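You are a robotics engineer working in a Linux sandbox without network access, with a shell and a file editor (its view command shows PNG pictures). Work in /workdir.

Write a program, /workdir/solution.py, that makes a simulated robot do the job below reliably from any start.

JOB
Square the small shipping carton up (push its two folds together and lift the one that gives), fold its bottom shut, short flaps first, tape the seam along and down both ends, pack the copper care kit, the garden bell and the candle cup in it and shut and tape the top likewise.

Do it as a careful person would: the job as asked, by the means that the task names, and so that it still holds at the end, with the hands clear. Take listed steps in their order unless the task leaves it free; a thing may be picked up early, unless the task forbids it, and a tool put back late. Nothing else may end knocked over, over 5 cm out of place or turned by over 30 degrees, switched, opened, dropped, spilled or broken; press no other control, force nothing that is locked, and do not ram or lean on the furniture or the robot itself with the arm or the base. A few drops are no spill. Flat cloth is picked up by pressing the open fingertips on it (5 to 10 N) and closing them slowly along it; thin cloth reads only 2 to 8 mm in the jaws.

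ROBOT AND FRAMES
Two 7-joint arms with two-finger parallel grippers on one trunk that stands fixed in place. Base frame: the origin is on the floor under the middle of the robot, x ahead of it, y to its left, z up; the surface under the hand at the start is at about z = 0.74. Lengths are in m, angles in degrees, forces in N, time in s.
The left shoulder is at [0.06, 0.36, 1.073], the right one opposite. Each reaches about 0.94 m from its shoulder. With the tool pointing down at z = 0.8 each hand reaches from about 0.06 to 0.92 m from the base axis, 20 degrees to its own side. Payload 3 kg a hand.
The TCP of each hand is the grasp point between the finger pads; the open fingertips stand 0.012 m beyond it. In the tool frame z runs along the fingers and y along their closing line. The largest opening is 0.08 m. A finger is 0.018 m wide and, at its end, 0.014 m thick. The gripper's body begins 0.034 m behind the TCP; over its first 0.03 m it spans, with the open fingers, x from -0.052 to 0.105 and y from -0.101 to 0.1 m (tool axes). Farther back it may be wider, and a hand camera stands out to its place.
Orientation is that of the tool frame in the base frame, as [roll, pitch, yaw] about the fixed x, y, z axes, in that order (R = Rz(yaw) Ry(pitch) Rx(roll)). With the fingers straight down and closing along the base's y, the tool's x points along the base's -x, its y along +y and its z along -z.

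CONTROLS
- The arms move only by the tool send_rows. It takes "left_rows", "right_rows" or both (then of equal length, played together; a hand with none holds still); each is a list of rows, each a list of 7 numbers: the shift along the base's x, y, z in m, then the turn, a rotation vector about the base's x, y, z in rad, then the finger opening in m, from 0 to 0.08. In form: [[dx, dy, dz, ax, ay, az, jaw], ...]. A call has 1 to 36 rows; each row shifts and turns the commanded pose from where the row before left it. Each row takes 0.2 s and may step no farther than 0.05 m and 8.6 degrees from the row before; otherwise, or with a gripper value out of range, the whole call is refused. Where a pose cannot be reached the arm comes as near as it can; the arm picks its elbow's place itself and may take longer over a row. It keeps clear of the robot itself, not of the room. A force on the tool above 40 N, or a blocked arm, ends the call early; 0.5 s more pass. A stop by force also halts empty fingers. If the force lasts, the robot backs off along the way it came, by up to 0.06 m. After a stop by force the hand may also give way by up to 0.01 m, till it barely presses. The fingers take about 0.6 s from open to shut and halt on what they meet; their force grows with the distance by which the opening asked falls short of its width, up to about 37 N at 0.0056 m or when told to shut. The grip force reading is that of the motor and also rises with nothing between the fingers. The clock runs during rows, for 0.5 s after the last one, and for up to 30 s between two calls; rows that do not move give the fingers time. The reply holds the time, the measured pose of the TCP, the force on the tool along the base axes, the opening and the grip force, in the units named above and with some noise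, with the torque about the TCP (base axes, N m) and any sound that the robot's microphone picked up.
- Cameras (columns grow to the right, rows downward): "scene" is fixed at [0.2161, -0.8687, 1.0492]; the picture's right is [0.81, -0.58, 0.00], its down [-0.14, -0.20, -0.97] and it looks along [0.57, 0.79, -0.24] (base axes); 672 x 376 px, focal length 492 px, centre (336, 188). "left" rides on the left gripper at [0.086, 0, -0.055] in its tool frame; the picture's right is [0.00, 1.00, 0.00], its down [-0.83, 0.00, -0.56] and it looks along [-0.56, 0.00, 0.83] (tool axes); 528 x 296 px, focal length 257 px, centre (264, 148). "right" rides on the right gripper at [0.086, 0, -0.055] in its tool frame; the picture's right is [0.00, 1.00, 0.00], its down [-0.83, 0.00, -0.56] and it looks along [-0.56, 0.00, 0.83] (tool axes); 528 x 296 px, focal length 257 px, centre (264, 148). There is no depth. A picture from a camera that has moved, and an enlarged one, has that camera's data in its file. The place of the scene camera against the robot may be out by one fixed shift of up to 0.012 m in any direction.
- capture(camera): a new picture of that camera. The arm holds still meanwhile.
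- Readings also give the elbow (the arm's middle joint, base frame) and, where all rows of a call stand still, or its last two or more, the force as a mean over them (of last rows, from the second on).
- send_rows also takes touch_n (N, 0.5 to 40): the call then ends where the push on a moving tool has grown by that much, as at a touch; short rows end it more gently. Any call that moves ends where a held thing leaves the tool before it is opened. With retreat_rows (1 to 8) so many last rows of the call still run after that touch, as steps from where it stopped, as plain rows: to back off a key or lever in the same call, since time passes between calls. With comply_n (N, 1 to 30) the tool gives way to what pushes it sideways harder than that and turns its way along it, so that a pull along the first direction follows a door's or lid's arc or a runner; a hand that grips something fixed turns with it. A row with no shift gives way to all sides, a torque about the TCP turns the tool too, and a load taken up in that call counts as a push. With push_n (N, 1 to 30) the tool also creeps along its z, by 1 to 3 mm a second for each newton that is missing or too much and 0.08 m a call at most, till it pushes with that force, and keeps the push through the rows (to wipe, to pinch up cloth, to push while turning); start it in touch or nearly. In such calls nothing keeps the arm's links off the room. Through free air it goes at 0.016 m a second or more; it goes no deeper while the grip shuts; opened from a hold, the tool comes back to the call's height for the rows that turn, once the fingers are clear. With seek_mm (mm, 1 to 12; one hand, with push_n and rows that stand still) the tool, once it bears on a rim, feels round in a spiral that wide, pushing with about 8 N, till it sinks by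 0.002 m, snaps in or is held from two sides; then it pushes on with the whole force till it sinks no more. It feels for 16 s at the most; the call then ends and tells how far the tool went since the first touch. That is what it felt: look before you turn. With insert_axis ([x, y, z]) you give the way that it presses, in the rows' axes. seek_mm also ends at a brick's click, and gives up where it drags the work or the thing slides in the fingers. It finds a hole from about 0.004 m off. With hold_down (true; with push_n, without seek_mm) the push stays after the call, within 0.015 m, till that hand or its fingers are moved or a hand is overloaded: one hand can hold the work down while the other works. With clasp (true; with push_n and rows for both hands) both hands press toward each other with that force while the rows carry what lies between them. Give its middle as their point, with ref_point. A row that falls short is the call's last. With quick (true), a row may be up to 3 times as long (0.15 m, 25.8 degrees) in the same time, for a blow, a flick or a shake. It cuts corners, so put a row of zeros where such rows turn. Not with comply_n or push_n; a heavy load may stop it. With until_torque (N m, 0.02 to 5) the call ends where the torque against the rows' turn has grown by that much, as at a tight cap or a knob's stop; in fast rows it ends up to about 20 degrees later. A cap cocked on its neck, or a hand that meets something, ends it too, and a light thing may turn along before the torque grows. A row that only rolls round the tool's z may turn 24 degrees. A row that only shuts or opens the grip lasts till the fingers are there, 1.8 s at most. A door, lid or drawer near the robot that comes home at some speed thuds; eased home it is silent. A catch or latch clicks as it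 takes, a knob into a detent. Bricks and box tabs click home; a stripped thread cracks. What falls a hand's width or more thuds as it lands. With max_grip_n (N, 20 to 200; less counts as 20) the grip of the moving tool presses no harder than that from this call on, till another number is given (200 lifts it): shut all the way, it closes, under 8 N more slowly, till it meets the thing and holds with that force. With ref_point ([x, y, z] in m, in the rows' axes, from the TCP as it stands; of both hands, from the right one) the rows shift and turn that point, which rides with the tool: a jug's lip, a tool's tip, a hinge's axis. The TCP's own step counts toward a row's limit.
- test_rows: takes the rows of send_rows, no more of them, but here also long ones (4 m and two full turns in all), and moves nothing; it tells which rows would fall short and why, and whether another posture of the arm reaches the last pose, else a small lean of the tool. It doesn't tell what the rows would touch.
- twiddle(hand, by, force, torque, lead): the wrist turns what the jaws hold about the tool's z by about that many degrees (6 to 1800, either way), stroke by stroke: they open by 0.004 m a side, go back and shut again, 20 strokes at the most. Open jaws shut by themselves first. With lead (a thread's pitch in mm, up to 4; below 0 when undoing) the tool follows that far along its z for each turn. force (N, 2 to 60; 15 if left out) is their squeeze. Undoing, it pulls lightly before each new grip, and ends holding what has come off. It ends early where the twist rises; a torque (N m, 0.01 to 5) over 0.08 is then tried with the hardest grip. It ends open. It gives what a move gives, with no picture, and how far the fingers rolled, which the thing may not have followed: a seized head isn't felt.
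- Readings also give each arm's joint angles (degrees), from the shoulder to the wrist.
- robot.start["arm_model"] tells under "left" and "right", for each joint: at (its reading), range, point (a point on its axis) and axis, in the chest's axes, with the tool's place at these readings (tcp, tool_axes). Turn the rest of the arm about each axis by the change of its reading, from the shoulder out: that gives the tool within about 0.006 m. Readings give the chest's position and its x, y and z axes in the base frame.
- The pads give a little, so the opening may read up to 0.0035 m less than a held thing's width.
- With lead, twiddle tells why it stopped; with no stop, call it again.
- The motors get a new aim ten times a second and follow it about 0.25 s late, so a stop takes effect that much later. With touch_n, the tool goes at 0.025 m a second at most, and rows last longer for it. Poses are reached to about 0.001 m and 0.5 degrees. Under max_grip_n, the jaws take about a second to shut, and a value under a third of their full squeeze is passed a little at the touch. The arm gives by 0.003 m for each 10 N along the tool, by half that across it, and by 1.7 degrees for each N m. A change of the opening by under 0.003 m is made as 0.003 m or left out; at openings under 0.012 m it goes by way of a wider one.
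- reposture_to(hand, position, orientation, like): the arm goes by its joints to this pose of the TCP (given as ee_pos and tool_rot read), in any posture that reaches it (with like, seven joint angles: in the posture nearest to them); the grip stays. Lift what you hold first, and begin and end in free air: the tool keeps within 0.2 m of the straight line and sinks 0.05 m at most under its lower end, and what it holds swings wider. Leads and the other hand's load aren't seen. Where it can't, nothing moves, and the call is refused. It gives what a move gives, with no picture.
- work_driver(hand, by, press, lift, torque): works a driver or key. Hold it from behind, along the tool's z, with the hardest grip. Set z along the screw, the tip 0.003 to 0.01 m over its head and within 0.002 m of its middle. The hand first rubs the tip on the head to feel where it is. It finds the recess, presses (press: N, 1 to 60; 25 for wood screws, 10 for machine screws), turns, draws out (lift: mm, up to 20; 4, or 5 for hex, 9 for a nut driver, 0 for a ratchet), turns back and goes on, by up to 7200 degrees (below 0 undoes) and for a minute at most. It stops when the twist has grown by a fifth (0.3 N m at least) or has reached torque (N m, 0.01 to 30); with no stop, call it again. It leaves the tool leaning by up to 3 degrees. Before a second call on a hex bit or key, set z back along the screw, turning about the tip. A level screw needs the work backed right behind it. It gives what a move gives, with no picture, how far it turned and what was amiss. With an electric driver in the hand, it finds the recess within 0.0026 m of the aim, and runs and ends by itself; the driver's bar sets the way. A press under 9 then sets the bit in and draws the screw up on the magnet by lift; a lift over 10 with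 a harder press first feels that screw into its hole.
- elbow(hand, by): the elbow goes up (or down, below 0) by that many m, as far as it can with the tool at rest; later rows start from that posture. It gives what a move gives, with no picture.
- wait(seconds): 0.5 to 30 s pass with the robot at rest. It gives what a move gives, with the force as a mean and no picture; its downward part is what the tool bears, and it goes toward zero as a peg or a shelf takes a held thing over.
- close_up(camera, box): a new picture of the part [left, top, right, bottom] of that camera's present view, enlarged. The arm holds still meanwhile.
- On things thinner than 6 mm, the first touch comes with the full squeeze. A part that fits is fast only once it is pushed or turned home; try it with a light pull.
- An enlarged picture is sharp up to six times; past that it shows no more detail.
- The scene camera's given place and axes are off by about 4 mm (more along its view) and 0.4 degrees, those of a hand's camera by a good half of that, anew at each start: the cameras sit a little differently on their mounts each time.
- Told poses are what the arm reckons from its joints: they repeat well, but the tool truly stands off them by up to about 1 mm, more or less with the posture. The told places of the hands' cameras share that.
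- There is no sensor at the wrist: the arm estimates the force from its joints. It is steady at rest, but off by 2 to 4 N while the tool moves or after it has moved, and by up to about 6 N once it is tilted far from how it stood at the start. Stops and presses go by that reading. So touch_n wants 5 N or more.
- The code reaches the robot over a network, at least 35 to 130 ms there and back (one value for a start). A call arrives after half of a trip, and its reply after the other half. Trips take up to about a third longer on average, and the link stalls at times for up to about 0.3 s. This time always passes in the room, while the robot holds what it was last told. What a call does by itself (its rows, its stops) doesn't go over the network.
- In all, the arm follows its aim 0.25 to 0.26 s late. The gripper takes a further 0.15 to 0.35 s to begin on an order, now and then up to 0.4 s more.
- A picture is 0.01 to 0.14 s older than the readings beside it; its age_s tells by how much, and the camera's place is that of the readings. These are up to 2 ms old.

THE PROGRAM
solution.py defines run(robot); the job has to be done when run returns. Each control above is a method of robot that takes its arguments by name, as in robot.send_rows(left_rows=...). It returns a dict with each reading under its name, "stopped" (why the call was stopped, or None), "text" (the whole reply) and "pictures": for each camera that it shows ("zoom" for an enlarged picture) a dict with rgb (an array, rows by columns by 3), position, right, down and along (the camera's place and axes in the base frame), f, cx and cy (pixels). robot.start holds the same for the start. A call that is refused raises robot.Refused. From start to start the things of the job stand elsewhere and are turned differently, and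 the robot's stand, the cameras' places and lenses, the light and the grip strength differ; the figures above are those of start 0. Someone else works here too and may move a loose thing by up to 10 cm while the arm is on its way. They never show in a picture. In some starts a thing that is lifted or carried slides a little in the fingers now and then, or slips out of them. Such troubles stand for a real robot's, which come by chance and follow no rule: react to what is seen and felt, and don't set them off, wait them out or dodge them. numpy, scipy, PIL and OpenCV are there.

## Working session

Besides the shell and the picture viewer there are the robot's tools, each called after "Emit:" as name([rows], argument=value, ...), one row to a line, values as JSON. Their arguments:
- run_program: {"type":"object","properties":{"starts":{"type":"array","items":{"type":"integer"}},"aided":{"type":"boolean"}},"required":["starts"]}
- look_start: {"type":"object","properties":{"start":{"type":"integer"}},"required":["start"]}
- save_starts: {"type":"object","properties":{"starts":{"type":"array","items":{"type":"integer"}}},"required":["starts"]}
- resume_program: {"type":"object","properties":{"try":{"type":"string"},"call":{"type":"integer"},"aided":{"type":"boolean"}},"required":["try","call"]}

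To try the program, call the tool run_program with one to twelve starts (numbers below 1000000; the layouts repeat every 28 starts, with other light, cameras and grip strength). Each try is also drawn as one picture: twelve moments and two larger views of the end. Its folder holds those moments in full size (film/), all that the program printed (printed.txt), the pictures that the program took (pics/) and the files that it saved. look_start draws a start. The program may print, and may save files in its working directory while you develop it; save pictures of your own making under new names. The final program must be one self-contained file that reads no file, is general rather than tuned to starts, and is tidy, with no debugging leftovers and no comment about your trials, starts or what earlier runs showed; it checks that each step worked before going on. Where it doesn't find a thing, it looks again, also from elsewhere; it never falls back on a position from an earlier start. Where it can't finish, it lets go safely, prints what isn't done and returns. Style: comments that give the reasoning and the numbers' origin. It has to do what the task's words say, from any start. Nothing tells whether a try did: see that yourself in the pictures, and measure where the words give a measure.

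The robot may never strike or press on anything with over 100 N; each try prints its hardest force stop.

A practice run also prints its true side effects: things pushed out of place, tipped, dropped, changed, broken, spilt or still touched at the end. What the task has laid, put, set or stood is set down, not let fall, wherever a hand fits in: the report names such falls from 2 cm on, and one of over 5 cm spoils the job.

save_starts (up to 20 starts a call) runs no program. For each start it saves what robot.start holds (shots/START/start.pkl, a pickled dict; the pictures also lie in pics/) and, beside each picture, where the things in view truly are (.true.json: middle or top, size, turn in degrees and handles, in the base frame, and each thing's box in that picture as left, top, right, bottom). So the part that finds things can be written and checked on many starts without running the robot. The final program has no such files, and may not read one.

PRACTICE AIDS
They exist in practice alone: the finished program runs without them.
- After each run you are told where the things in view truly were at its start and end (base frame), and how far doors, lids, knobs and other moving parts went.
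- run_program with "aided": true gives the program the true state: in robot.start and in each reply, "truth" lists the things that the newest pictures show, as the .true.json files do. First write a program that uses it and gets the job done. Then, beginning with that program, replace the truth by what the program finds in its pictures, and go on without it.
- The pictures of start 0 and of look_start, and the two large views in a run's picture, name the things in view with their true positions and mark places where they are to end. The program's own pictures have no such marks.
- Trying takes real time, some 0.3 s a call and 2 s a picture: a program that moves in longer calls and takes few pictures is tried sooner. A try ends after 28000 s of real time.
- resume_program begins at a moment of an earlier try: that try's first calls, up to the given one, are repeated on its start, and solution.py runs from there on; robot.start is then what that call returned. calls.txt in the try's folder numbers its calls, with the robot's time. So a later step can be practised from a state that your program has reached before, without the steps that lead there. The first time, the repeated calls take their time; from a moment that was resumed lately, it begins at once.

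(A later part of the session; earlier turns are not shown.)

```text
Trying to put the tape gun back: stopped in row 5 (right hand): the held thing left the tool; the commanded pose is now the measured one
The goods are packed and the carton is taped at both ends.

start 214: the program ran to its end; ended at 756 s after 428 calls; force stops 0; side effects: none; picture: runs/135_start214/film.png
truly, at the start (base frame, m): small shipping carton middle [0.675, -0.175, 0.742], turned -73.0 degrees; copper care kit middle [0.645, 0.029, 0.756], turned -173.0 degrees; small shipping carton inside top [0.627, -0.189, 0.818], turned -73.0 degrees; garden bell middle [0.766, 0.152, 0.765], turned 9.0 degrees; candle cup middle [0.81, 0.057, 0.759], turned 147.0 degrees; small shipping carton back bottom flap middle [0.629, -0.346, 0.751], turned to 0.0 degrees (shut 90.0, open 0.0); small shipping carton right bottom flap middle [0.643, -0.378, 0.744], turned to -0.0 degrees (shut 90.0, open 0.0); small shipping carton front bottom flap middle [0.585, -0.202, 0.742], turned to 0.0 degrees (shut 90.0, open 0.0); small shipping carton left bottom flap middle [0.579, -0.168, 0.748], turned to 0.0 degrees (shut 90.0, open 0.0); small shipping carton back wall middle [0.718, -0.318, 0.751], turned to 178.0 degrees (shut 90.0, open 0.0); small shipping carton left wall middle [0.665, -0.141, 0.748], turned to 2.0 degrees (shut 90.0, open 0.0); small shipping carton back top flap middle [0.808, -0.291, 0.751], turned to 0.0 degrees (shut 90.0, open 0.0); small shipping carton front top flap middle [0.765, -0.148, 0.742], turned to 0.0 degrees (shut 90.0, open 0.0); small shipping carton left top flap middle [0.751, -0.115, 0.748], turned to 0.0 degrees (shut 90.0, open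 0.0)
truly, at the end (base frame, m): small shipping carton middle [0.678, -0.024, 0.797], turned 1.0 degrees; small shipping carton front top flap middle [0.678, -0.062, 0.853], turned to 90.4 degrees (shut 90.0, open 0.0); small shipping carton left top flap middle [0.608, -0.1, 0.847], turned to 93.8 degrees (shut 90.0, open 0.0); small shipping carton back top flap middle [0.686, -0.139, 0.853], turned to 90.1 degrees (shut 90.0, open 0.0); small shipping carton left wall middle [0.57, -0.102, 0.797], turned to 87.4 degrees (shut 90.0, open 0.0); small shipping carton back wall middle [0.686, -0.177, 0.797], turned to 92.6 degrees (shut 90.0, open 0.0)
truly, parts that move: small shipping carton back bottom flap turns from 90 (shut) to 0 (open) degrees: 0 at the start, -4.6 to 90.5 on the way, 90 at the end; small shipping carton right bottom flap turns from 90 (shut) to 0 (open) degrees: -0 at the start, -0 to 162.1 on the way, 92.4 at the end; small shipping carton front bottom flap turns from 90 (shut) to 0 (open) degrees: 0 at the start, 0 to 90.4 on the way, 90 at the end; small shipping carton left bottom flap turns from 90 (shut) to 0 (open) degrees: 0 at the start, 0 to 157.1 on the way, 90 at the end; small shipping carton back wall turns from 90 (shut) to 0 (open) degrees: 178 at the start, 49.8 to 178 on the way, 92.6 at the end; small shipping carton left wall turns from 90 (shut) to 0 (open) degrees: 2 at the start, 2 to 130.2 on the way, 87.4 at the end; small shipping carton back top flap turns from 90 (shut) to 0 (open) degrees: 0 at the start, -119.1 to 90.4 on the way, 90.1 at the end; small shipping carton front top flap turns from 90 (shut) to 0 (open) degrees: 0 at the start, -119.9 to 90.4 on the way, 90.4 at the end
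Trying to move the goods aside: the bell is not between the fingers
The goods are packed and the carton is taped at both ends.

start 215: the program ran to its end; ended at 755 s after 419 calls; force stops 0; side effects: none; picture: runs/135_start215/film.png
truly, at the start (base frame, m): small shipping carton middle [0.69, -0.075, 0.742], turned -90.0 degrees; copper care kit middle [0.69, 0.22, 0.756], turned -10.0 degrees; small shipping carton inside top [0.64, -0.075, 0.818], turned -90.0 degrees; garden bell middle [0.592, 0.172, 0.765], turned 28.0 degrees; candle cup middle [0.819, 0.252, 0.759], turned 115.0 degrees; small shipping carton back bottom flap middle [0.596, -0.225, 0.751], turned to 0.0 degrees (shut 90.0, open 0.0); small shipping carton right bottom flap middle [0.6, -0.26, 0.744], turned to -0.0 degrees (shut 90.0, open 0.0); small shipping carton back wall middle [0.69, -0.225, 0.751], turned to 178.0 degrees (shut 90.0, open 0.0); small shipping carton front bottom flap middle [0.596, -0.075, 0.742], turned to 0.0 degrees (shut 90.0, open 0.0); small shipping carton back top flap middle [0.784, -0.225, 0.751], turned to 0.0 degrees (shut 90.0, open 0.0); small shipping carton left bottom flap middle [0.6, -0.04, 0.748], turned to 0.0 degrees (shut 90.0, open 0.0); small shipping carton left wall middle [0.69, -0.04, 0.748], turned to 2.0 degrees (shut 90.0, open 0.0); small shipping carton front top flap middle [0.784, -0.075, 0.742], turned to 0.0 degrees (shut 90.0, open 0.0); red tape gun middle [0.724, -0.506, 0.769], turned 10.0 degrees; small shipping carton left top flap middle [0.78, -0.04, 0.748], turned to 0.0 degrees (shut 90.0, open 0.0)
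truly, at the end (base frame, m): small shipping carton middle [0.677, -0.023, 0.797], turned 1.0 degrees; small shipping carton front top flap middle [0.677, -0.061, 0.853], turned to 90.4 degrees (shut 90.0, open 0.0); small shipping carton left top flap middle [0.607, -0.099, 0.846], turned to 94.1 degrees (shut 90.0, open 0.0); small shipping carton back top flap middle [0.685, -0.138, 0.853], turned to 90.2 degrees (shut 90.0, open 0.0); small shipping carton left wall middle [0.569, -0.102, 0.797], turned to 87.5 degrees (shut 90.0, open 0.0); small shipping carton back wall middle [0.685, -0.177, 0.797], turned to 92.5 degrees (shut 90.0, open 0.0)
truly, parts that move: small shipping carton back bottom flap turns from 90 (shut) to 0 (open) degrees: 0 at the start, -5.1 to 90.5 on the way, 90 at the end; small shipping carton right bottom flap turns from 90 (shut) to 0 (open) degrees: -0 at the start, -0 to 163.2 on the way, 93.2 at the end; small shipping carton back wall turns from 90 (shut) to 0 (open) degrees: 178 at the start, 49.4 to 178 on the way, 92.5 at the end; small shipping carton front bottom flap turns from 90 (shut) to 0 (open) degrees: 0 at the start, 0 to 90.4 on the way, 90 at the end; small shipping carton back top flap turns from 90 (shut) to 0 (open) degrees: 0 at the start, -118 to 90.5 on the way, 90.2 at the end; small shipping carton left bottom flap turns from 90 (shut) to 0 (open) degrees: 0 at the start, 0 to 158.3 on the way, 90.8 at the end; small shipping carton left wall turns from 90 (shut) to 0 (open) degrees: 2 at the start, 2 to 130.6 on the way, 87.5 at the end; small shipping carton front top flap turns from 90 (shut) to 0 (open) degrees: 0 at the start, -120.9 to 90.4 on the way, 90.4 at the end
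Trying to pack the care kit: the kit is not between the fingers
The goods are packed and the carton is taped at both ends.

start 216: the program ran to its end; ended at 716 s after 400 calls; force stops 0; side effects: none; picture: runs/135_start216/film.png
truly, at the start (base frame, m): copper care kit middle [0.715, 0.345, 0.756], turned 86.0 degrees; small shipping carton inside top [0.64, -0.075, 0.818], turned -90.0 degrees; garden bell middle [0.826, 0.197, 0.765], turned -48.0 degrees; candle cup middle [0.55, 0.226, 0.759], turned -122.0 degrees; small shipping carton back bottom flap middle [0.596, -0.225, 0.751], turned to 0.0 degrees (shut 90.0, open 0.0); small shipping carton right bottom flap middle [0.6, -0.26, 0.744], turned to -0.0 degrees (shut 90.0, open 0.0); small shipping carton back wall middle [0.69, -0.225, 0.751], turned to 178.0 degrees (shut 90.0, open 0.0); small shipping carton right wall middle [0.69, -0.26, 0.744], turned to 2.0 degrees (shut 90.0, open 0.0); small shipping carton right top flap middle [0.78, -0.26, 0.744], turned to -0.0 degrees (shut 90.0, open 0.0); small shipping carton back top flap middle [0.784, -0.225, 0.751], turned to 0.0 degrees (shut 90.0, open 0.0); small shipping carton front bottom flap middle [0.596, -0.075, 0.742], turned to 0.0 degrees (shut 90.0, open 0.0); red tape gun middle [0.724, -0.506, 0.769], turned 10.0 degrees; small shipping carton left bottom flap middle [0.6, -0.04, 0.748], turned to 0.0 degrees (shut 90.0, open 0.0); small shipping carton left wall middle [0.69, -0.04, 0.748], turned to 2.0 degrees (shut 90.0, open 0.0); small shipping carton front top flap middle [0.784, -0.075, 0.742], turned to 0.0 degrees (shut 90.0, open 0.0); small shipping carton left top flap middle [0.78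, -0.04, 0.748], turned to 0.0 degrees (shut 90.0, open 0.0)
truly, at the end (base frame, m): small shipping carton middle [0.681, -0.023, 0.797], turned 0.0 degrees; small shipping carton front top flap middle [0.681, -0.062, 0.853], turned to 90.4 degrees (shut 90.0, open 0.0); small shipping carton left top flap middle [0.611, -0.099, 0.846], turned to 94.7 degrees (shut 90.0, open 0.0); small shipping carton back top flap middle [0.688, -0.139, 0.853], turned to 90.2 degrees (shut 90.0, open 0.0); small shipping carton left wall middle [0.573, -0.101, 0.797], turned to 87.5 degrees (shut 90.0, open 0.0); small shipping carton back wall middle [0.689, -0.177, 0.797], turned to 92.5 degrees (shut 90.0, open 0.0)
truly, parts that move: small shipping carton back bottom flap turns from 90 (shut) to 0 (open) degrees: 0 at the start, -4.3 to 90.4 on the way, 90 at the end; small shipping carton right bottom flap turns from 90 (shut) to 0 (open) degrees: -0 at the start, -0 to 156.5 on the way, 89.8 at the end; small shipping carton back wall turns from 90 (shut) to 0 (open) degrees: 178 at the start, 49.6 to 178 on the way, 92.5 at the end; small shipping carton right wall turns from 90 (shut) to 0 (open) degrees: 2 at the start, 2 to 130.4 on the way, 87.5 at the end; small shipping carton right top flap turns from 90 (shut) to 0 (open) degrees: -0 at the start, -0 to 158.7 on the way, 94.2 at the end; small shipping carton back top flap turns from 90 (shut) to 0 (open) degrees: 0 at the start, -120.5 to 90.4 on the way, 90.2 at the end; small shipping carton front bottom flap turns from 90 (shut) to 0 (open) degrees: 0 at the start, 0 to 90.5 on the way, 90 at the end; small shipping carton left bottom flap turns from 90 (shut) to 0 (open) degrees: 0 at the start, 0 to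 161.6 on the way, 92.5 at the end
The goods are packed and the carton is taped at both ends.

start 217: the program ran to its end; ended at 768 s after 417 calls; force stops 0; side effects: none; picture: runs/135_start217/film.png
truly, at the start (base frame, m): small shipping carton middle [0.694, -0.042, 0.742], turned -77.0 degrees; copper care kit middle [0.769, 0.205, 0.756], turned -148.0 degrees; small shipping carton inside top [0.646, -0.054, 0.818], turned -77.0 degrees; garden bell middle [0.892, 0.261, 0.765], turned 164.0 degrees; candle cup middle [0.641, 0.161, 0.759], turned 141.0 degrees; small shipping carton back bottom flap middle [0.637, -0.21, 0.751], turned to 0.0 degrees (shut 90.0, open 0.0); small shipping carton right bottom flap middle [0.649, -0.243, 0.744], turned to -0.0 degrees (shut 90.0, open 0.0); small shipping carton back wall middle [0.728, -0.188, 0.751], turned to 178.0 degrees (shut 90.0, open 0.0); small shipping carton right wall middle [0.737, -0.222, 0.744], turned to 2.0 degrees (shut 90.0, open 0.0); small shipping carton front bottom flap middle [0.603, -0.064, 0.742], turned to 0.0 degrees (shut 90.0, open 0.0); small shipping carton back top flap middle [0.82, -0.166, 0.751], turned to 0.0 degrees (shut 90.0, open 0.0); small shipping carton right top flap middle [0.824, -0.201, 0.744], turned to -0.0 degrees (shut 90.0, open 0.0); small shipping carton left bottom flap middle [0.598, -0.029, 0.748], turned to 0.0 degrees (shut 90.0, open 0.0); red tape gun middle [0.706, -0.489, 0.769], turned 18.0 degrees; small shipping carton left wall middle [0.686, -0.008, 0.748], turned to 2.0 degrees (shut 90.0, open 0.0); small shipping carton front top flap middle [0.785, -0.021, 0.742], turned to 0.0 degrees (shut 90.0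, open 0.0)
truly, at the end (base frame, m): small shipping carton middle [0.679, -0.023, 0.797], turned 0.0 degrees; small shipping carton front top flap middle [0.679, -0.061, 0.853], turned to 90.4 degrees (shut 90.0, open 0.0); small shipping carton left top flap middle [0.609, -0.098, 0.846], turned to 94.9 degrees (shut 90.0, open 0.0); small shipping carton back top flap middle [0.686, -0.138, 0.853], turned to 90.2 degrees (shut 90.0, open 0.0); small shipping carton left wall middle [0.571, -0.1, 0.797], turned to 87.4 degrees (shut 90.0, open 0.0); small shipping carton back wall middle [0.686, -0.176, 0.797], turned to 92.6 degrees (shut 90.0, open 0.0)
truly, parts that move: small shipping carton back bottom flap turns from 90 (shut) to 0 (open) degrees: 0 at the start, -5.2 to 90.4 on the way, 90 at the end; small shipping carton right bottom flap turns from 90 (shut) to 0 (open) degrees: -0 at the start, -0 to 160.4 on the way, 91.8 at the end; small shipping carton back wall turns from 90 (shut) to 0 (open) degrees: 178 at the start, 49.8 to 178 on the way, 92.6 at the end; small shipping carton right wall turns from 90 (shut) to 0 (open) degrees: 2 at the start, 2 to 130.2 on the way, 87.4 at the end; small shipping carton front bottom flap turns from 90 (shut) to 0 (open) degrees: 0 at the start, 0 to 90.4 on the way, 90 at the end; small shipping carton back top flap turns from 90 (shut) to 0 (open) degrees: 0 at the start, -117.8 to 90.4 on the way, 90.2 at the end; small shipping carton right top flap turns from 90 (shut) to 0 (open) degrees: -0 at the start, -0 to 159.1 on the way, 94.6 at the end; small shipping carton left bottom flap turns from 90 (shut) to 0 (open) degrees: 0 at the start, 0 to 158.9 on the way, 91 at the end
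Trying to tape the bottom: stopped in row 34 (right hand): the held thing left the tool; the commanded pose is now the measured one
Trying to pack the care kit: the kit is not between the fingers
The goods are packed and the carton is taped at both ends.

start 218: the program ran to its end; ended at 797 s after 456 calls; force stops 0; side effects: none; picture: runs/135_start218/film.png
truly, at the start (base frame, m): small shipping carton middle [0.72, -0.118, 0.742], turned -84.0 degrees; copper care kit middle [0.812, 0.212, 0.756], turned -77.0 degrees; small shipping carton inside top [0.671, -0.123, 0.818], turned -84.0 degrees; garden bell middle [0.645, 0.044, 0.765], turned -82.0 degrees; candle cup middle [0.613, 0.189, 0.759], turned -146.0 degrees; small shipping carton back bottom flap middle [0.643, -0.277, 0.751], turned to 0.0 degrees (shut 90.0, open 0.0); small shipping carton back wall middle [0.736, -0.267, 0.751], turned to 178.0 degrees (shut 90.0, open 0.0); small shipping carton right bottom flap middle [0.65, -0.311, 0.744], turned to -0.0 degrees (shut 90.0, open 0.0); small shipping carton right wall middle [0.74, -0.302, 0.744], turned to 2.0 degrees (shut 90.0, open 0.0); small shipping carton front bottom flap middle [0.627, -0.128, 0.742], turned to 0.0 degrees (shut 90.0, open 0.0); small shipping carton left bottom flap middle [0.627, -0.093, 0.748], turned to 0.0 degrees (shut 90.0, open 0.0); small shipping carton left wall middle [0.717, -0.083, 0.748], turned to 2.0 degrees (shut 90.0, open 0.0); small shipping carton back top flap middle [0.829, -0.257, 0.751], turned to 0.0 degrees (shut 90.0, open 0.0); red tape gun middle [0.7, -0.458, 0.769], turned 11.0 degrees; small shipping carton front top flap middle [0.814, -0.108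, 0.742], turned to 0.0 degrees (shut 90.0, open 0.0); small shipping carton left top flap middle [0.806, -0.074, 0.748], turned to 0.0 degrees (shut 90.0, open 0.0)
truly, at the end (base frame, m): small shipping carton middle [0.679, -0.023, 0.797], turned 0.0 degrees; small shipping carton front top flap middle [0.679, -0.061, 0.853], turned to 90.4 degrees (shut 90.0, open 0.0); small shipping carton left top flap middle [0.609, -0.099, 0.846], turned to 94.5 degrees (shut 90.0, open 0.0); small shipping carton back top flap middle [0.686, -0.138, 0.853], turned to 90.2 degrees (shut 90.0, open 0.0); small shipping carton left wall middle [0.571, -0.101, 0.797], turned to 87.4 degrees (shut 90.0, open 0.0); small shipping carton back wall middle [0.686, -0.176, 0.797], turned to 92.6 degrees (shut 90.0, open 0.0)
truly, parts that move: small shipping carton back bottom flap turns from 90 (shut) to 0 (open) degrees: 0 at the start, -4.9 to 90.4 on the way, 90 at the end; small shipping carton back wall turns from 90 (shut) to 0 (open) degrees: 178 at the start, 50.2 to 178 on the way, 92.6 at the end; small shipping carton right bottom flap turns from 90 (shut) to 0 (open) degrees: -0 at the start, -0 to 158.7 on the way, 90.5 at the end; small shipping carton right wall turns from 90 (shut) to 0 (open) degrees: 2 at the start, 2 to 129.8 on the way, 87.4 at the end; small shipping carton front bottom flap turns from 90 (shut) to 0 (open) degrees: 0 at the start, 0 to 90.4 on the way, 90 at the end; small shipping carton left bottom flap turns from 90 (shut) to 0 (open) degrees: 0 at the start, 0 to 160.2 on the way, 91.9 at the end; small shipping carton left wall turns from 90 (shut) to 0 (open) degrees: 2 at the start, 2 to 129.8 on the way, 87.4 at the end; small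 shipping carton back top flap turns from 90 (shut) to 0 (open) degrees: 0 at the start, -119.5 to 90.4 on the way, 90.2 at the end
Trying to move the goods aside: the bell is not between the fingers
The goods are packed and the carton is taped at both ends.

start 219: the program ran to its end; ended at 724 s after 406 calls; force stops 0; side effects: none; picture: runs/135_start219/film.png
truly, at the start (base frame, m): small shipping carton middle [0.695, -0.109, 0.742], turned -94.0 degrees; copper care kit middle [0.817, 0.084, 0.756], turned 144.0 degrees; small shipping carton inside top [0.645, -0.105, 0.818], turned -94.0 degrees; garden bell middle [0.761, 0.328, 0.765], turned 106.0 degrees; candle cup middle [0.709, 0.126, 0.759], turned -168.0 degrees; small shipping carton back bottom flap middle [0.59, -0.251, 0.751], turned to 0.0 degrees (shut 90.0, open 0.0); small shipping carton right bottom flap middle [0.591, -0.286, 0.744], turned to -0.0 degrees (shut 90.0, open 0.0); small shipping carton back wall middle [0.683, -0.258, 0.751], turned to 178.0 degrees (shut 90.0, open 0.0); small shipping carton front bottom flap middle [0.601, -0.101, 0.742], turned to 0.0 degrees (shut 90.0, open 0.0); small shipping carton back top flap middle [0.777, -0.265, 0.751], turned to 0.0 degrees (shut 90.0, open 0.0); small shipping carton left bottom flap middle [0.608, -0.067, 0.748], turned to 0.0 degrees (shut 90.0, open 0.0); small shipping carton left wall middle [0.698, -0.074, 0.748], turned to 2.0 degrees (shut 90.0, open 0.0); small shipping carton front top flap middle [0.788, -0.116, 0.742], turned to 0.0 degrees (shut 90.0, open 0.0); small shipping carton left top flap middle [0.787, -0.081, 0.748], turned to 0.0 degrees (shut 90.0, open 0.0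); red tape gun middle [0.806, -0.474, 0.769], turned 10.0 degrees
truly, at the end (base frame, m): small shipping carton middle [0.676, -0.023, 0.797], turned 1.0 degrees; small shipping carton front top flap middle [0.677, -0.061, 0.853], turned to 90.4 degrees (shut 90.0, open 0.0); small shipping carton left top flap middle [0.607, -0.099, 0.846], turned to 94.4 degrees (shut 90.0, open 0.0); small shipping carton back top flap middle [0.684, -0.138, 0.853], turned to 90.2 degrees (shut 90.0, open 0.0); small shipping carton left wall middle [0.569, -0.102, 0.797], turned to 87.4 degrees (shut 90.0, open 0.0); small shipping carton back wall middle [0.685, -0.176, 0.797], turned to 92.6 degrees (shut 90.0, open 0.0)
truly, parts that move: small shipping carton back bottom flap turns from 90 (shut) to 0 (open) degrees: 0 at the start, -5 to 90.5 on the way, 90 at the end; small shipping carton right bottom flap turns from 90 (shut) to 0 (open) degrees: -0 at the start, -0 to 165.3 on the way, 94.3 at the end; small shipping carton back wall turns from 90 (shut) to 0 (open) degrees: 178 at the start, 49.6 to 178 on the way, 92.6 at the end; small shipping carton front bottom flap turns from 90 (shut) to 0 (open) degrees: 0 at the start, 0 to 90.4 on the way, 90 at the end; small shipping carton back top flap turns from 90 (shut) to 0 (open) degrees: 0 at the start, -119.1 to 90.5 on the way, 90.2 at the end; small shipping carton left bottom flap turns from 90 (shut) to 0 (open) degrees: 0 at the start, 0 to 155.7 on the way, 89.7 at the end; small shipping carton left wall turns from 90 (shut) to 0 (open) degrees: 2 at the start, 2 to 130.4 on the way, 87.4 at the end; small shipping carton front top flap turns from 90 (shut) to 0 (open) degrees: 0 at the start, -119.8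 to 90.4 on the way, 90.4 at the end
The goods are packed and the carton is taped at both ends.
```

View /workdir/runs/135_start208/film.png

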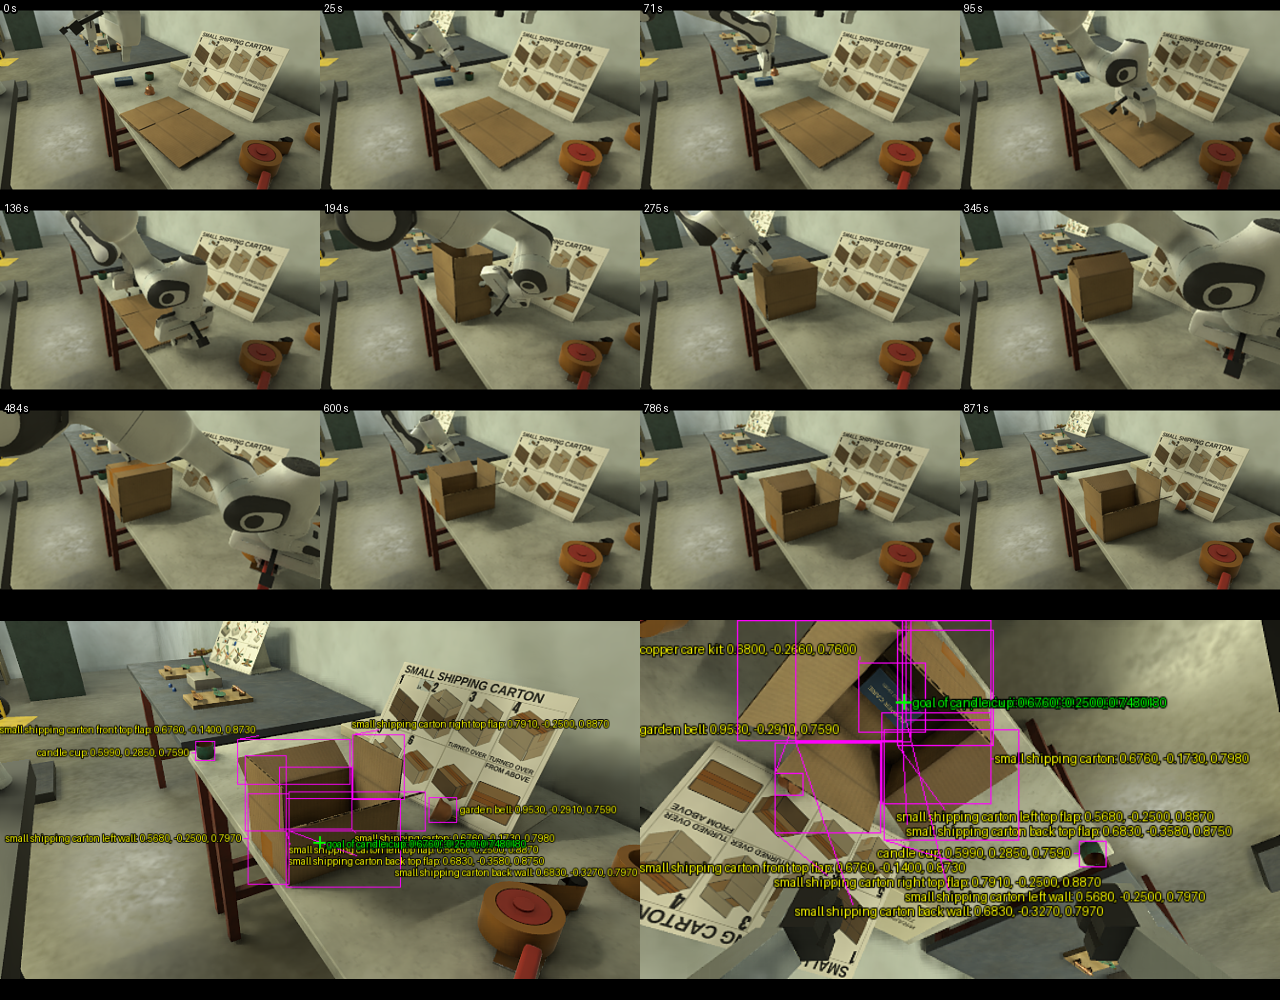

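```bash
cd /workdir && ls src && wc -l src/* && head -3 runs/135_start208/calls.txt | cut -c1-300 && grep -n -E "left the tool|blocked" runs/135_start208/calls.txt | cut -c1-260; grep -n -E "left the tool|blocked" runs/135_start213/calls.txt | cut -c1-260
```

```text
a_head.py
b_arms.py
c_things.py
d_1_views.py
d_2_eyes.py
dev.py
e_1_plan.py
e_1b_roller.py
e_2_job.py
    81 src/a_head.py
   170 src/b_arms.py
   165 src/c_things.py
   196 src/d_1_views.py
   364 src/d_2_eyes.py
   141 src/dev.py
   175 src/e_1_plan.py
   141 src/e_1b_roller.py
   861 src/e_2_job.py
  2294 total
1 2.3 s send_rows
2 2.4 s capture
3 2.5 s capture
```

```bash
cd /workdir && sed -n 1,440p src/e_2_job.py
```

```text
# ---------------------------------------------------------------------------------------
# The job
# ---------------------------------------------------------------------------------------
class Job:
    """Each step raises Trouble if a check fails, and can be begun again after recover()."""

    def __init__(self, robot):
        self.arms = Arms(robot)
        self.eyes = Eyes(robot, self.arms)
        self.left_edge = None   # of the table (y)
        self.box = None         # as last seen
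        self.gun_home = None    # where the gun lay when it was taken, until it is back there
        self.goods = {}         # those that are still on the table
        self.close_looks = {}   # goods as they were seen from close by, until they are moved
        self.held = {}          # by hand: the name of what it holds, and the pose it took it in
        self.squaring_y = WORK[1]
        self.calibrated = False
        self.failures = Trouble, robot.Refused, ValueError, cv2.error     # the last two: a useless picture

    def steps(self):
        return [
            ("find the things", self.survey),
            ("move the goods aside", self.park_goods),
            ("square the carton up", self.square_up),
            ("stand it up", self.stand_up),
            ("fold the bottom's short flaps", self.fold_short_flaps),
            ("fold the bottom's long flaps", self.fold_long_flaps),
            ("tape the bottom", self.seal),
            ("turn the box over", self.turn_over),
            ("spread the top's long flaps", self.spread_long_flaps),
            ("pack the care kit", lambda: self.pack("kit")),
            ("pack the bell", lambda: self.pack("bell")),
            ("pack the cup", lambda: self.pack("cup")),
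            ("raise the top's long flaps", self.raise_long_flaps),
            ("fold the top's short flaps", self.fold_short_flaps),
            ("fold the top's long flaps", self.fold_long_flaps),
            ("tape the top", self.seal),
            ("put the tape gun back", self.tidy_gun),
        ]

    def attempt(self, name, step):
        """Returns whether the step could be done. If not, the hands are left clear."""
        for tries in range(8):
            try:
                if self.holds("left") or self.holds("right"):
                    raise Trouble("a hand is not empty")
                if tries and self.box is not None:
                    self.look_at_box()
                step()
                return True
            except self.failures as trouble:
                print(f"Trying to {name}: {trouble}")
                self.recover()
        return False

    def recover(self):
        """Put back what the hands hold and bring them to rest, as far as that goes."""
        actions = [(self.back_off, "right"), (self.back_off, "left")]
        for hand in HANDS:
            actions += [(self.put_back, hand), (self.rest, hand), (self.take_resting_posture, hand)]
        for action, hand in actions:
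            for _ in range(2):
                try:
                    action(hand)
                    break
                except self.failures as trouble:
                    print(f"Getting clear: {trouble}")

    def holds(self, hand):
        """The gun's handle, the thinnest thing that is carried, reads 22 mm."""
        if not 0.015 < self.arms.gap(hand) < 0.065:
            self.held.pop(hand, None)
        return hand in self.held

    def put_back(self, hand):
        if self.holds(hand):
            name, (p, R, _) = self.held[hand]
            if name == "gun":
                return self.put_gun_back()
            self.rise_and_fly(**{hand: Pose(at_height(p, 1.0), R)})
            self.set_down(hand, Pose(p, R))

    def back_off(self, hand):
        arms = self.arms
        p, R, jaw = arms.pose(hand)
        if not self.holds(hand):
            if jaw < 0.045:
                arms.grip(hand, 0.05)
            p = p - 0.025 * at_height(R[:, 2], 0)      # fingers that point at a wall leave it
        arms.move(speed=0.1, **{hand: [Pose(p), raised(hand, Pose(p, R), OVER_ALL)]})

    # ----- helpers ---------------------------------------------------------------------
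    def rise_and_fly(self, height=OVER_ALL, **goals):
        """First straight up, then to the goals. A hand that holds something stays shut."""
        ways = {}
        for hand, goal in goals.items():
            jaw = None if self.holds(hand) else OPEN
            ways[hand] = [raised(hand, self.arms.aim[hand], height), goal._replace(jaw=jaw)]
        self.arms.fly(**ways)

    def rest(self, *hands):
        hands = hands or HANDS
        self.rise_and_fly(**{hand: REST[hand] for hand in hands})
        for hand in hands:
            self.take_resting_posture(hand)

    def take_resting_posture(self, hand):
        """The elbow drifts with every move. An arm that has got stuck at a joint's end comes
        home this way too, if it is clear of the things."""
        if not self.holds(hand) and self.arms.pose(hand).p[2] > OVER_ALL - 0.03:
            self.arms.take_posture(hand, REST[hand], REST_JOINTS[hand])

    def both(self, pose_of, steps, speed, touch=None):
        """Move the hands in mirror image through pose_of(hand, *step) for each step."""
        ways = {hand: [pose_of(hand, *step) for step in steps] for hand in HANDS}
        return self.arms.move(speed=speed, turn=25, touch=touch, **ways)

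    def approach(self, pose_of, steps):
        """Fly both hands to the box, and make sure that it is still there."""
        self.arms.fly(**{hand: [pose_of(hand, *step) for step in steps] for hand in HANDS})
        self.confirm_box()

    def first_free(self, hand, ways, obstacles):
        """The first of the ways that a hand can go, or None."""
        for way in ways:
            if min(clearance(pose, obstacles) for pose in way) > 0.003 and self.arms.can_fly(hand, way):
                return way
        return None

    def nudge(self, hand, ways, obstacles):
        """Topple or drag a thing with the shut fingers. Returns whether there was a way to."""
        way = self.first_free(hand, ways, obstacles)
        if way:
            self.arms.fly(**{hand: way[:2]})
            self.arms.move(speed=0.03, **{hand: way[2:-1]})
            self.arms.move(speed=0.1, **{hand: way[-1]})
        return bool(way)

    # ----- looking ---------------------------------------------------------------------
    def confirm_box(self):
        if self.eyes.has_moved(self.eyes.shoot(*HANDS), self.box):
            raise Trouble("the carton is not where it was")

    def search(self, find, *hands, height=OVER_ALL):
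        """Look from one lookout after the other until find(views) succeeds."""
        for index in range(len(LOOKOUTS["left"])):
            self.rise_and_fly(height, **{hand: LOOKOUTS[hand][index] for hand in hands})
            try:
                return find(self.eyes.shoot(*hands))
            except Trouble as trouble:
                last = trouble
        raise last

    def look_at_box(self, expected=None):
        """From the resting poses, or else from the lookouts. The carton should be as
        expected, but may still be as it was."""
        def find(views):
            if expected is None and self.box.is_flat:
                return self.eyes.find_flat(views)
            return self.eyes.find_box(views, [self.box] if expected is None else [expected, self.box])

        try:
            self.box = find(self.eyes.shoot(*HANDS))
        except Trouble:
            self.box = self.search(find, *HANDS)
            self.rest()
        return self.box

    def survey(self):
        def find_flat(views):
            self.left_edge = self.left_edge or self.eyes.find_left_edge(views[0])
            return self.eyes.find_flat(views)

        self.box = self.search(find_flat, *HANDS, height=0)
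        gun = self.search(self.eyes.find_gun, "right")
        self.look_at_goods(SIZE)
        # While squaring, the right camera is low and reaches 0.385 m to the right of the
        # lower long wall's middle; it has to stay clear of the gun's roll.
        self.squaring_y = max(WORK[1] - 0.01, gun.place(ROLL_AT)[1] + ROLL_RADIUS + 0.385)

    def look_at_gun(self):
        seen = []

        def find(views):
            seen.extend(views)
            return self.eyes.find_gun(views)

        try:
            return self.search(find, "right")
        except Trouble:
            return self.eyes.find_fallen_gun(seen, self.box)

    def look_at_goods(self, names):
        missing = list(names)

        def find(views):
            for name in list(missing):
                try:
                    seen, close = self.eyes.find_good(name, views, self.box), self.close_looks.get(name)
                except Trouble:
                    continue
                # A close look tells better just where a good is and whether it has tipped over.
                unmoved = close and np.linalg.norm(seen.centre - close.centre) < 0.01
                self.goods[name] = close if unmoved else seen
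                missing.remove(name)
            if missing:
                raise Trouble(f"the {missing[0]} is not in sight")

        self.search(find, "left")

    # ----- goods -----------------------------------------------------------------------
    def obstacles(self, name):
        others = [good for good in self.goods.values() if good.name != name]
        if self.box.is_flat:
            return others
        with_spread_flaps = 0.23, 2 * (HALF_SHORT + FLAP), 0.19
        return others + [Obstacle(self.box.centre, self.box.yaw, with_spread_flaps, False)]

    def packing_grasp(self, good):
        """The pose in which a good can be taken for packing as it stands, or None."""
        how = packing(good)
        for pose, _, _ in grasps("left", good, how.ahead, how.up, [how.lean], self.obstacles(good.name)):
            if strain("left", pose) < 0.9 and good.tipped != "end":
                return pose
        return None

    def strip_start(self):
        """Turning the box over, the left camera comes down to 26 mm over the table up to
        0.245 m to the left of the box's middle. The goods wait beyond that."""
        return max(self.squaring_y, WORK[1]) + 0.255

    def is_parked(self, good):
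        in_strip = footprint(good)[:, 1].min() > self.strip_start() - 0.008
        return in_strip and self.packing_grasp(good) is not None

    def parking_places(self, good):
        """Free places in the strip, the best first."""
        half = good.size[0] / 2
        first = self.strip_start() + half
        rated = []
        for x in SLOTS.values():
            for y in np.arange(first, max(self.left_edge - half - 0.015, first) + 0.001, 0.015):
                place = good._replace(centre=vec(x, y, TABLE), yaw=-90.0)
                room = room_around(place, self.obstacles(good.name))
                if room > 0.025 and self.packing_grasp(place):
                    cost = abs(x - SLOTS[good.name]) + 0.5 * abs(y - first - 0.02) + 10 * (0.05 - room)
                    rated.append((cost, place))
        return [place for _, place in sorted(rated, key=lambda entry: entry[0])]

    def nearer_places(self, good):
        """Free places beside the carton that the left hand reaches well, the nearest first."""
        flat = Obstacle(self.box.centre, self.box.yaw, (0.38, 0.27, 0.02), False)
        obstacles = self.obstacles(good.name) + [flat]
        places = [good._replace(centre=vec(x, y, TABLE), yaw=-90.0)
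                  for x in np.arange(0.6, 0.79, 0.02) for y in np.arange(0.0, self.left_edge - 0.06, 0.02)]
        free = [place for place in places if room_around(place, obstacles) > 0.03 and
                np.linalg.norm(outward("left", place.centre)) < NEAR - 0.01]
        return sorted(free, key=lambda place: np.linalg.norm(place.centre - good.centre))[:20]

    def take(self, hand, good, grasp):
        """Close a hand on a good, after a look from above and one from beside it."""
        arms = self.arms
        arms.fly(**{hand: Pose(grasp.p + 0.1 * EZ, grasp.R, OPEN)})
        seen = self.eyes.find_good(good.name, self.eyes.shoot(hand), self.box, good.tipped)
        self.goods[good.name] = self.close_looks[good.name] = seen
        turn = 0.0 if good.round else wrap(seen.yaw - good.yaw, 180)
        if np.linalg.norm(seen.centre - good.centre) > 0.02 or abs(turn) > 15 or seen.tipped != good.tipped:
            raise Trouble(f"the {good.name} does not lie as it was seen")
        grasp = Pose(seen.centre + rot(EZ, turn) @ (grasp.p - good.centre), rot(EZ, turn) @ grasp.R)
        arms.move(speed=0.1, **{hand: Pose(grasp.p + 0.05 * EZ, grasp.R)})
        if arms.move(touch=12, **{hand: grasp}):
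            raise Trouble(f"a finger came down on the {good.name}")
        if not self.eyes.lies_there(*self.eyes.shoot(hand), seen):
            raise Trouble(f"the {good.name} is not between the fingers")
        del self.close_looks[good.name]
        arms.grip(hand, 0.0)
        self.held[hand] = good.name, grasp
        if not self.holds(hand):
            raise Trouble(f"the fingers missed the {good.name}")

    def set_down(self, hand, goal, jaw=OPEN):
        """Lower a hand's load and let go. If it has slid in the fingers, it lands early."""
        self.arms.move(speed=0.07, **{hand: Pose(goal.p + 0.025 * EZ, goal.R)})
        self.arms.move(touch=7, **{hand: Pose(goal.p + 0.0005 * EZ)})
        self.arms.grip(hand, jaw)
        self.held.pop(hand, None)

    def transfer(self, hand, good, places, utmost=False):
        """Bring a good to one of the places. Returns whether there was a way to."""
        arms = self.arms
        for grasp, goal in transfers(hand, good, places, self.obstacles(good.name), utmost):
            # 0.07 m lifts its foot over the other goods.
            way = [Pose(p + up * EZ, R) for (p, R, _), heights in
                   ((grasp, (0.1, 0, 0.07)), (goal, (0.07, 0, 0.1))) for up in heights]
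            if arms.can_fly(hand, way):
                self.take(hand, good, grasp)
                arms.move(speed=0.08, **{hand: arms.shifted(hand, 0.07 * EZ)})
                arms.fly(speed=0.15, **{hand: way[3]})
                self.set_down(hand, goal)
                return True
        return False

    def park(self, waiting):
        """Make one move toward parking these goods, by the first means that works."""
        far = [good for good in waiting if np.linalg.norm(outward("left", good.centre)) > NEAR]
        between_slots = [good for good in self.goods.values()
                         if min(abs(good.centre[0] - x) for x in SLOTS.values()) > 0.012]
        others = self.obstacles("kit")
        if any(self.nudge("left", kit_topplings(good, others), others)
               for good in waiting if good.tipped == "end"):
            return
        if any(self.transfer("left", good, self.parking_places(good)) for good in waiting):
            return
        for utmost in (False, True) if far else ():
            if any(self.transfer("left", good, self.nearer_places(good), utmost) for good in far):
                return
            self.rise_and_fly(left=LEFT_ASIDE)
            if any(self.transfer("right", good, self.nearer_places(good), utmost) for good in far):
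                return self.rest("right")
        # Only the kit is flat enough to be dragged without tipping.
        for hand in HANDS:
            if any(self.nudge(hand, kit_draggings(hand, good, others), [])
                   for good in far if good.name == "kit"):
                return self.rest(hand)
        if not any(self.transfer("left", good, self.parking_places(good)) for good in between_slots):
            raise Trouble("there is no way to move the goods aside")

    def park_goods(self):
        for _ in range(9):
            self.look_at_goods(self.goods)
            waiting = [good for good in self.goods.values() if not self.is_parked(good)]
            if not waiting:
                return
            self.park(sorted(waiting, key=lambda good: -good.size[2]))
        raise Trouble("the goods are still in the way")

    def make_room(self, good):
        """Park the goods anew. From one that has come to lie close to it, the box is first
        drawn away by 0.15 m, which lets the hand's bar in between."""
        if not any(transfers("left", good, self.parking_places(good), self.obstacles(good.name))):
            self.swivel(0, WORK - 0.15 * EY)
        self.park_goods()
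        self.rest()

    def in_box(self, how, height):
        box = self.box
        return Pose(box.centre + how.across * box.across + height * EZ, leaning(box.yaw - 90, how.box_lean))

    def is_packed(self, name):
        self.arms.fly(left=self.in_box(PACKING["kit"], 0.26))
        return self.eyes.is_in_box(name, *self.eyes.shoot("left"), self.box)

    def pack(self, name):
        try:
            self.look_at_goods([name])
        except Trouble:
            if not self.is_packed(name):       # as it would be, had it slipped out over the box
                raise
        else:
            self.put_in_box(name)
            if not self.is_packed(name):
                raise Trouble(f"the {name} is not seen in the box")
        del self.goods[name]

    def put_in_box(self, name):
        arms = self.arms
        if self.packing_grasp(self.goods[name]) is None:
            self.make_room(self.goods[name])
        self.swivel(0)
        good = self.goods[name]
        how, grasp = packing(good), self.packing_grasp(good)
        if grasp is None:
            raise Trouble(f"there is no room to take the {name}")
        self.take("left", good, grasp)
        above = self.in_box(how, 0.26)
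        arms.move(left=Pose(at_height(arms.aim["left"].p, above.p[2])), speed=0.1)
        arms.fly(left=above, speed=0.15)
        self.confirm_box()
        arms.move(left=self.in_box(how, how.height + 0.1), speed=0.07)
        if arms.move(left=self.in_box(how, how.height + 0.025), touch=20):
            raise Trouble(f"something in the box is in the {name}'s way")
        self.set_down("left", self.in_box(how, how.height), 0.07)
        arms.move(left=above, speed=0.1)

    # ----- the flat carton -------------------------------------------------------------
    def slide_flat(self):
        """Slide the carton under the open right fingers to where it is squared."""
        arms = self.arms
        goal = vec(WORK[0], self.squaring_y - 0.075, TABLE)
        for _ in range(6):
            self.rise_and_fly(0.9, right=view_pose(self.box.centre, 0, 22, 0.42))
            flat = self.box = self.eyes.find_flat(self.eyes.shoot("right"))
            turn = wrap(90 - flat.yaw)
            if np.linalg.norm(goal - flat.centre) < 0.012 and abs(turn) < 4:
                return
            turn = np.clip(turn, -60, 60)

            def pose(t, up):
                # The carton only turns with the fingers while it slides, hence the detour.
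                p = flat.centre + t * (goal - flat.centre) + 0.04 * sin(180 * t) * EY + up * EZ
                return tip_pose(p, leaning(180 + (t - 0.5) * turn), OPEN, TIP_MIDDLE)

            arms.fly(right=[pose(0, 0.12), pose(0, 0.025)])
            # The carton is 12 mm thick; 5 mm less gives about 12 N.
            arms.move(right=pose(0, 0.007), speed=0.03)
            arms.move(right=[pose(0.5, 0.007), pose(1, 0.007)], speed=0.08, turn=20)
            arms.move(right=pose(1, 0.1))
            self.box = flat._replace(centre=goal, yaw=flat.yaw + turn)
        raise Trouble("the flat carton does not slide into place")

    def calibrate(self):
        """Three views for each camera, from different sides and distances."""
        views = self.eyes.shoot(*HANDS)
        for hand in HANDS:
            target = self.box.centre + (0.06 * EY if hand == "left" else 0)
            for turn, slant, distance in ((10, 28, 0.30), (-100, 32, 0.36)):
                self.arms.fly(**{hand: view_pose(target, turn * SIDE[hand], slant, distance)})
                views += self.eyes.shoot(hand)
            self.rest(hand)
        self.box = self.eyes.calibrate(views, self.box)
        self.calibrated = True

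    def square_up(self):
        if self.box.is_flat:
            self.slide_flat()
            self.rest()
            if self.calibrated:
                self.look_at_box()
            else:
                self.calibrate()
        if abs(self.box.shear) > 15:
            self.push_folds()
        if abs(self.box.shear) > 15:
            raise Trouble("the carton does not stay square")

    def push_folds(self):
        """Push the folds together. The right one gives: it is led up and over in an arc."""
        arms, box = self.arms, self.box
```

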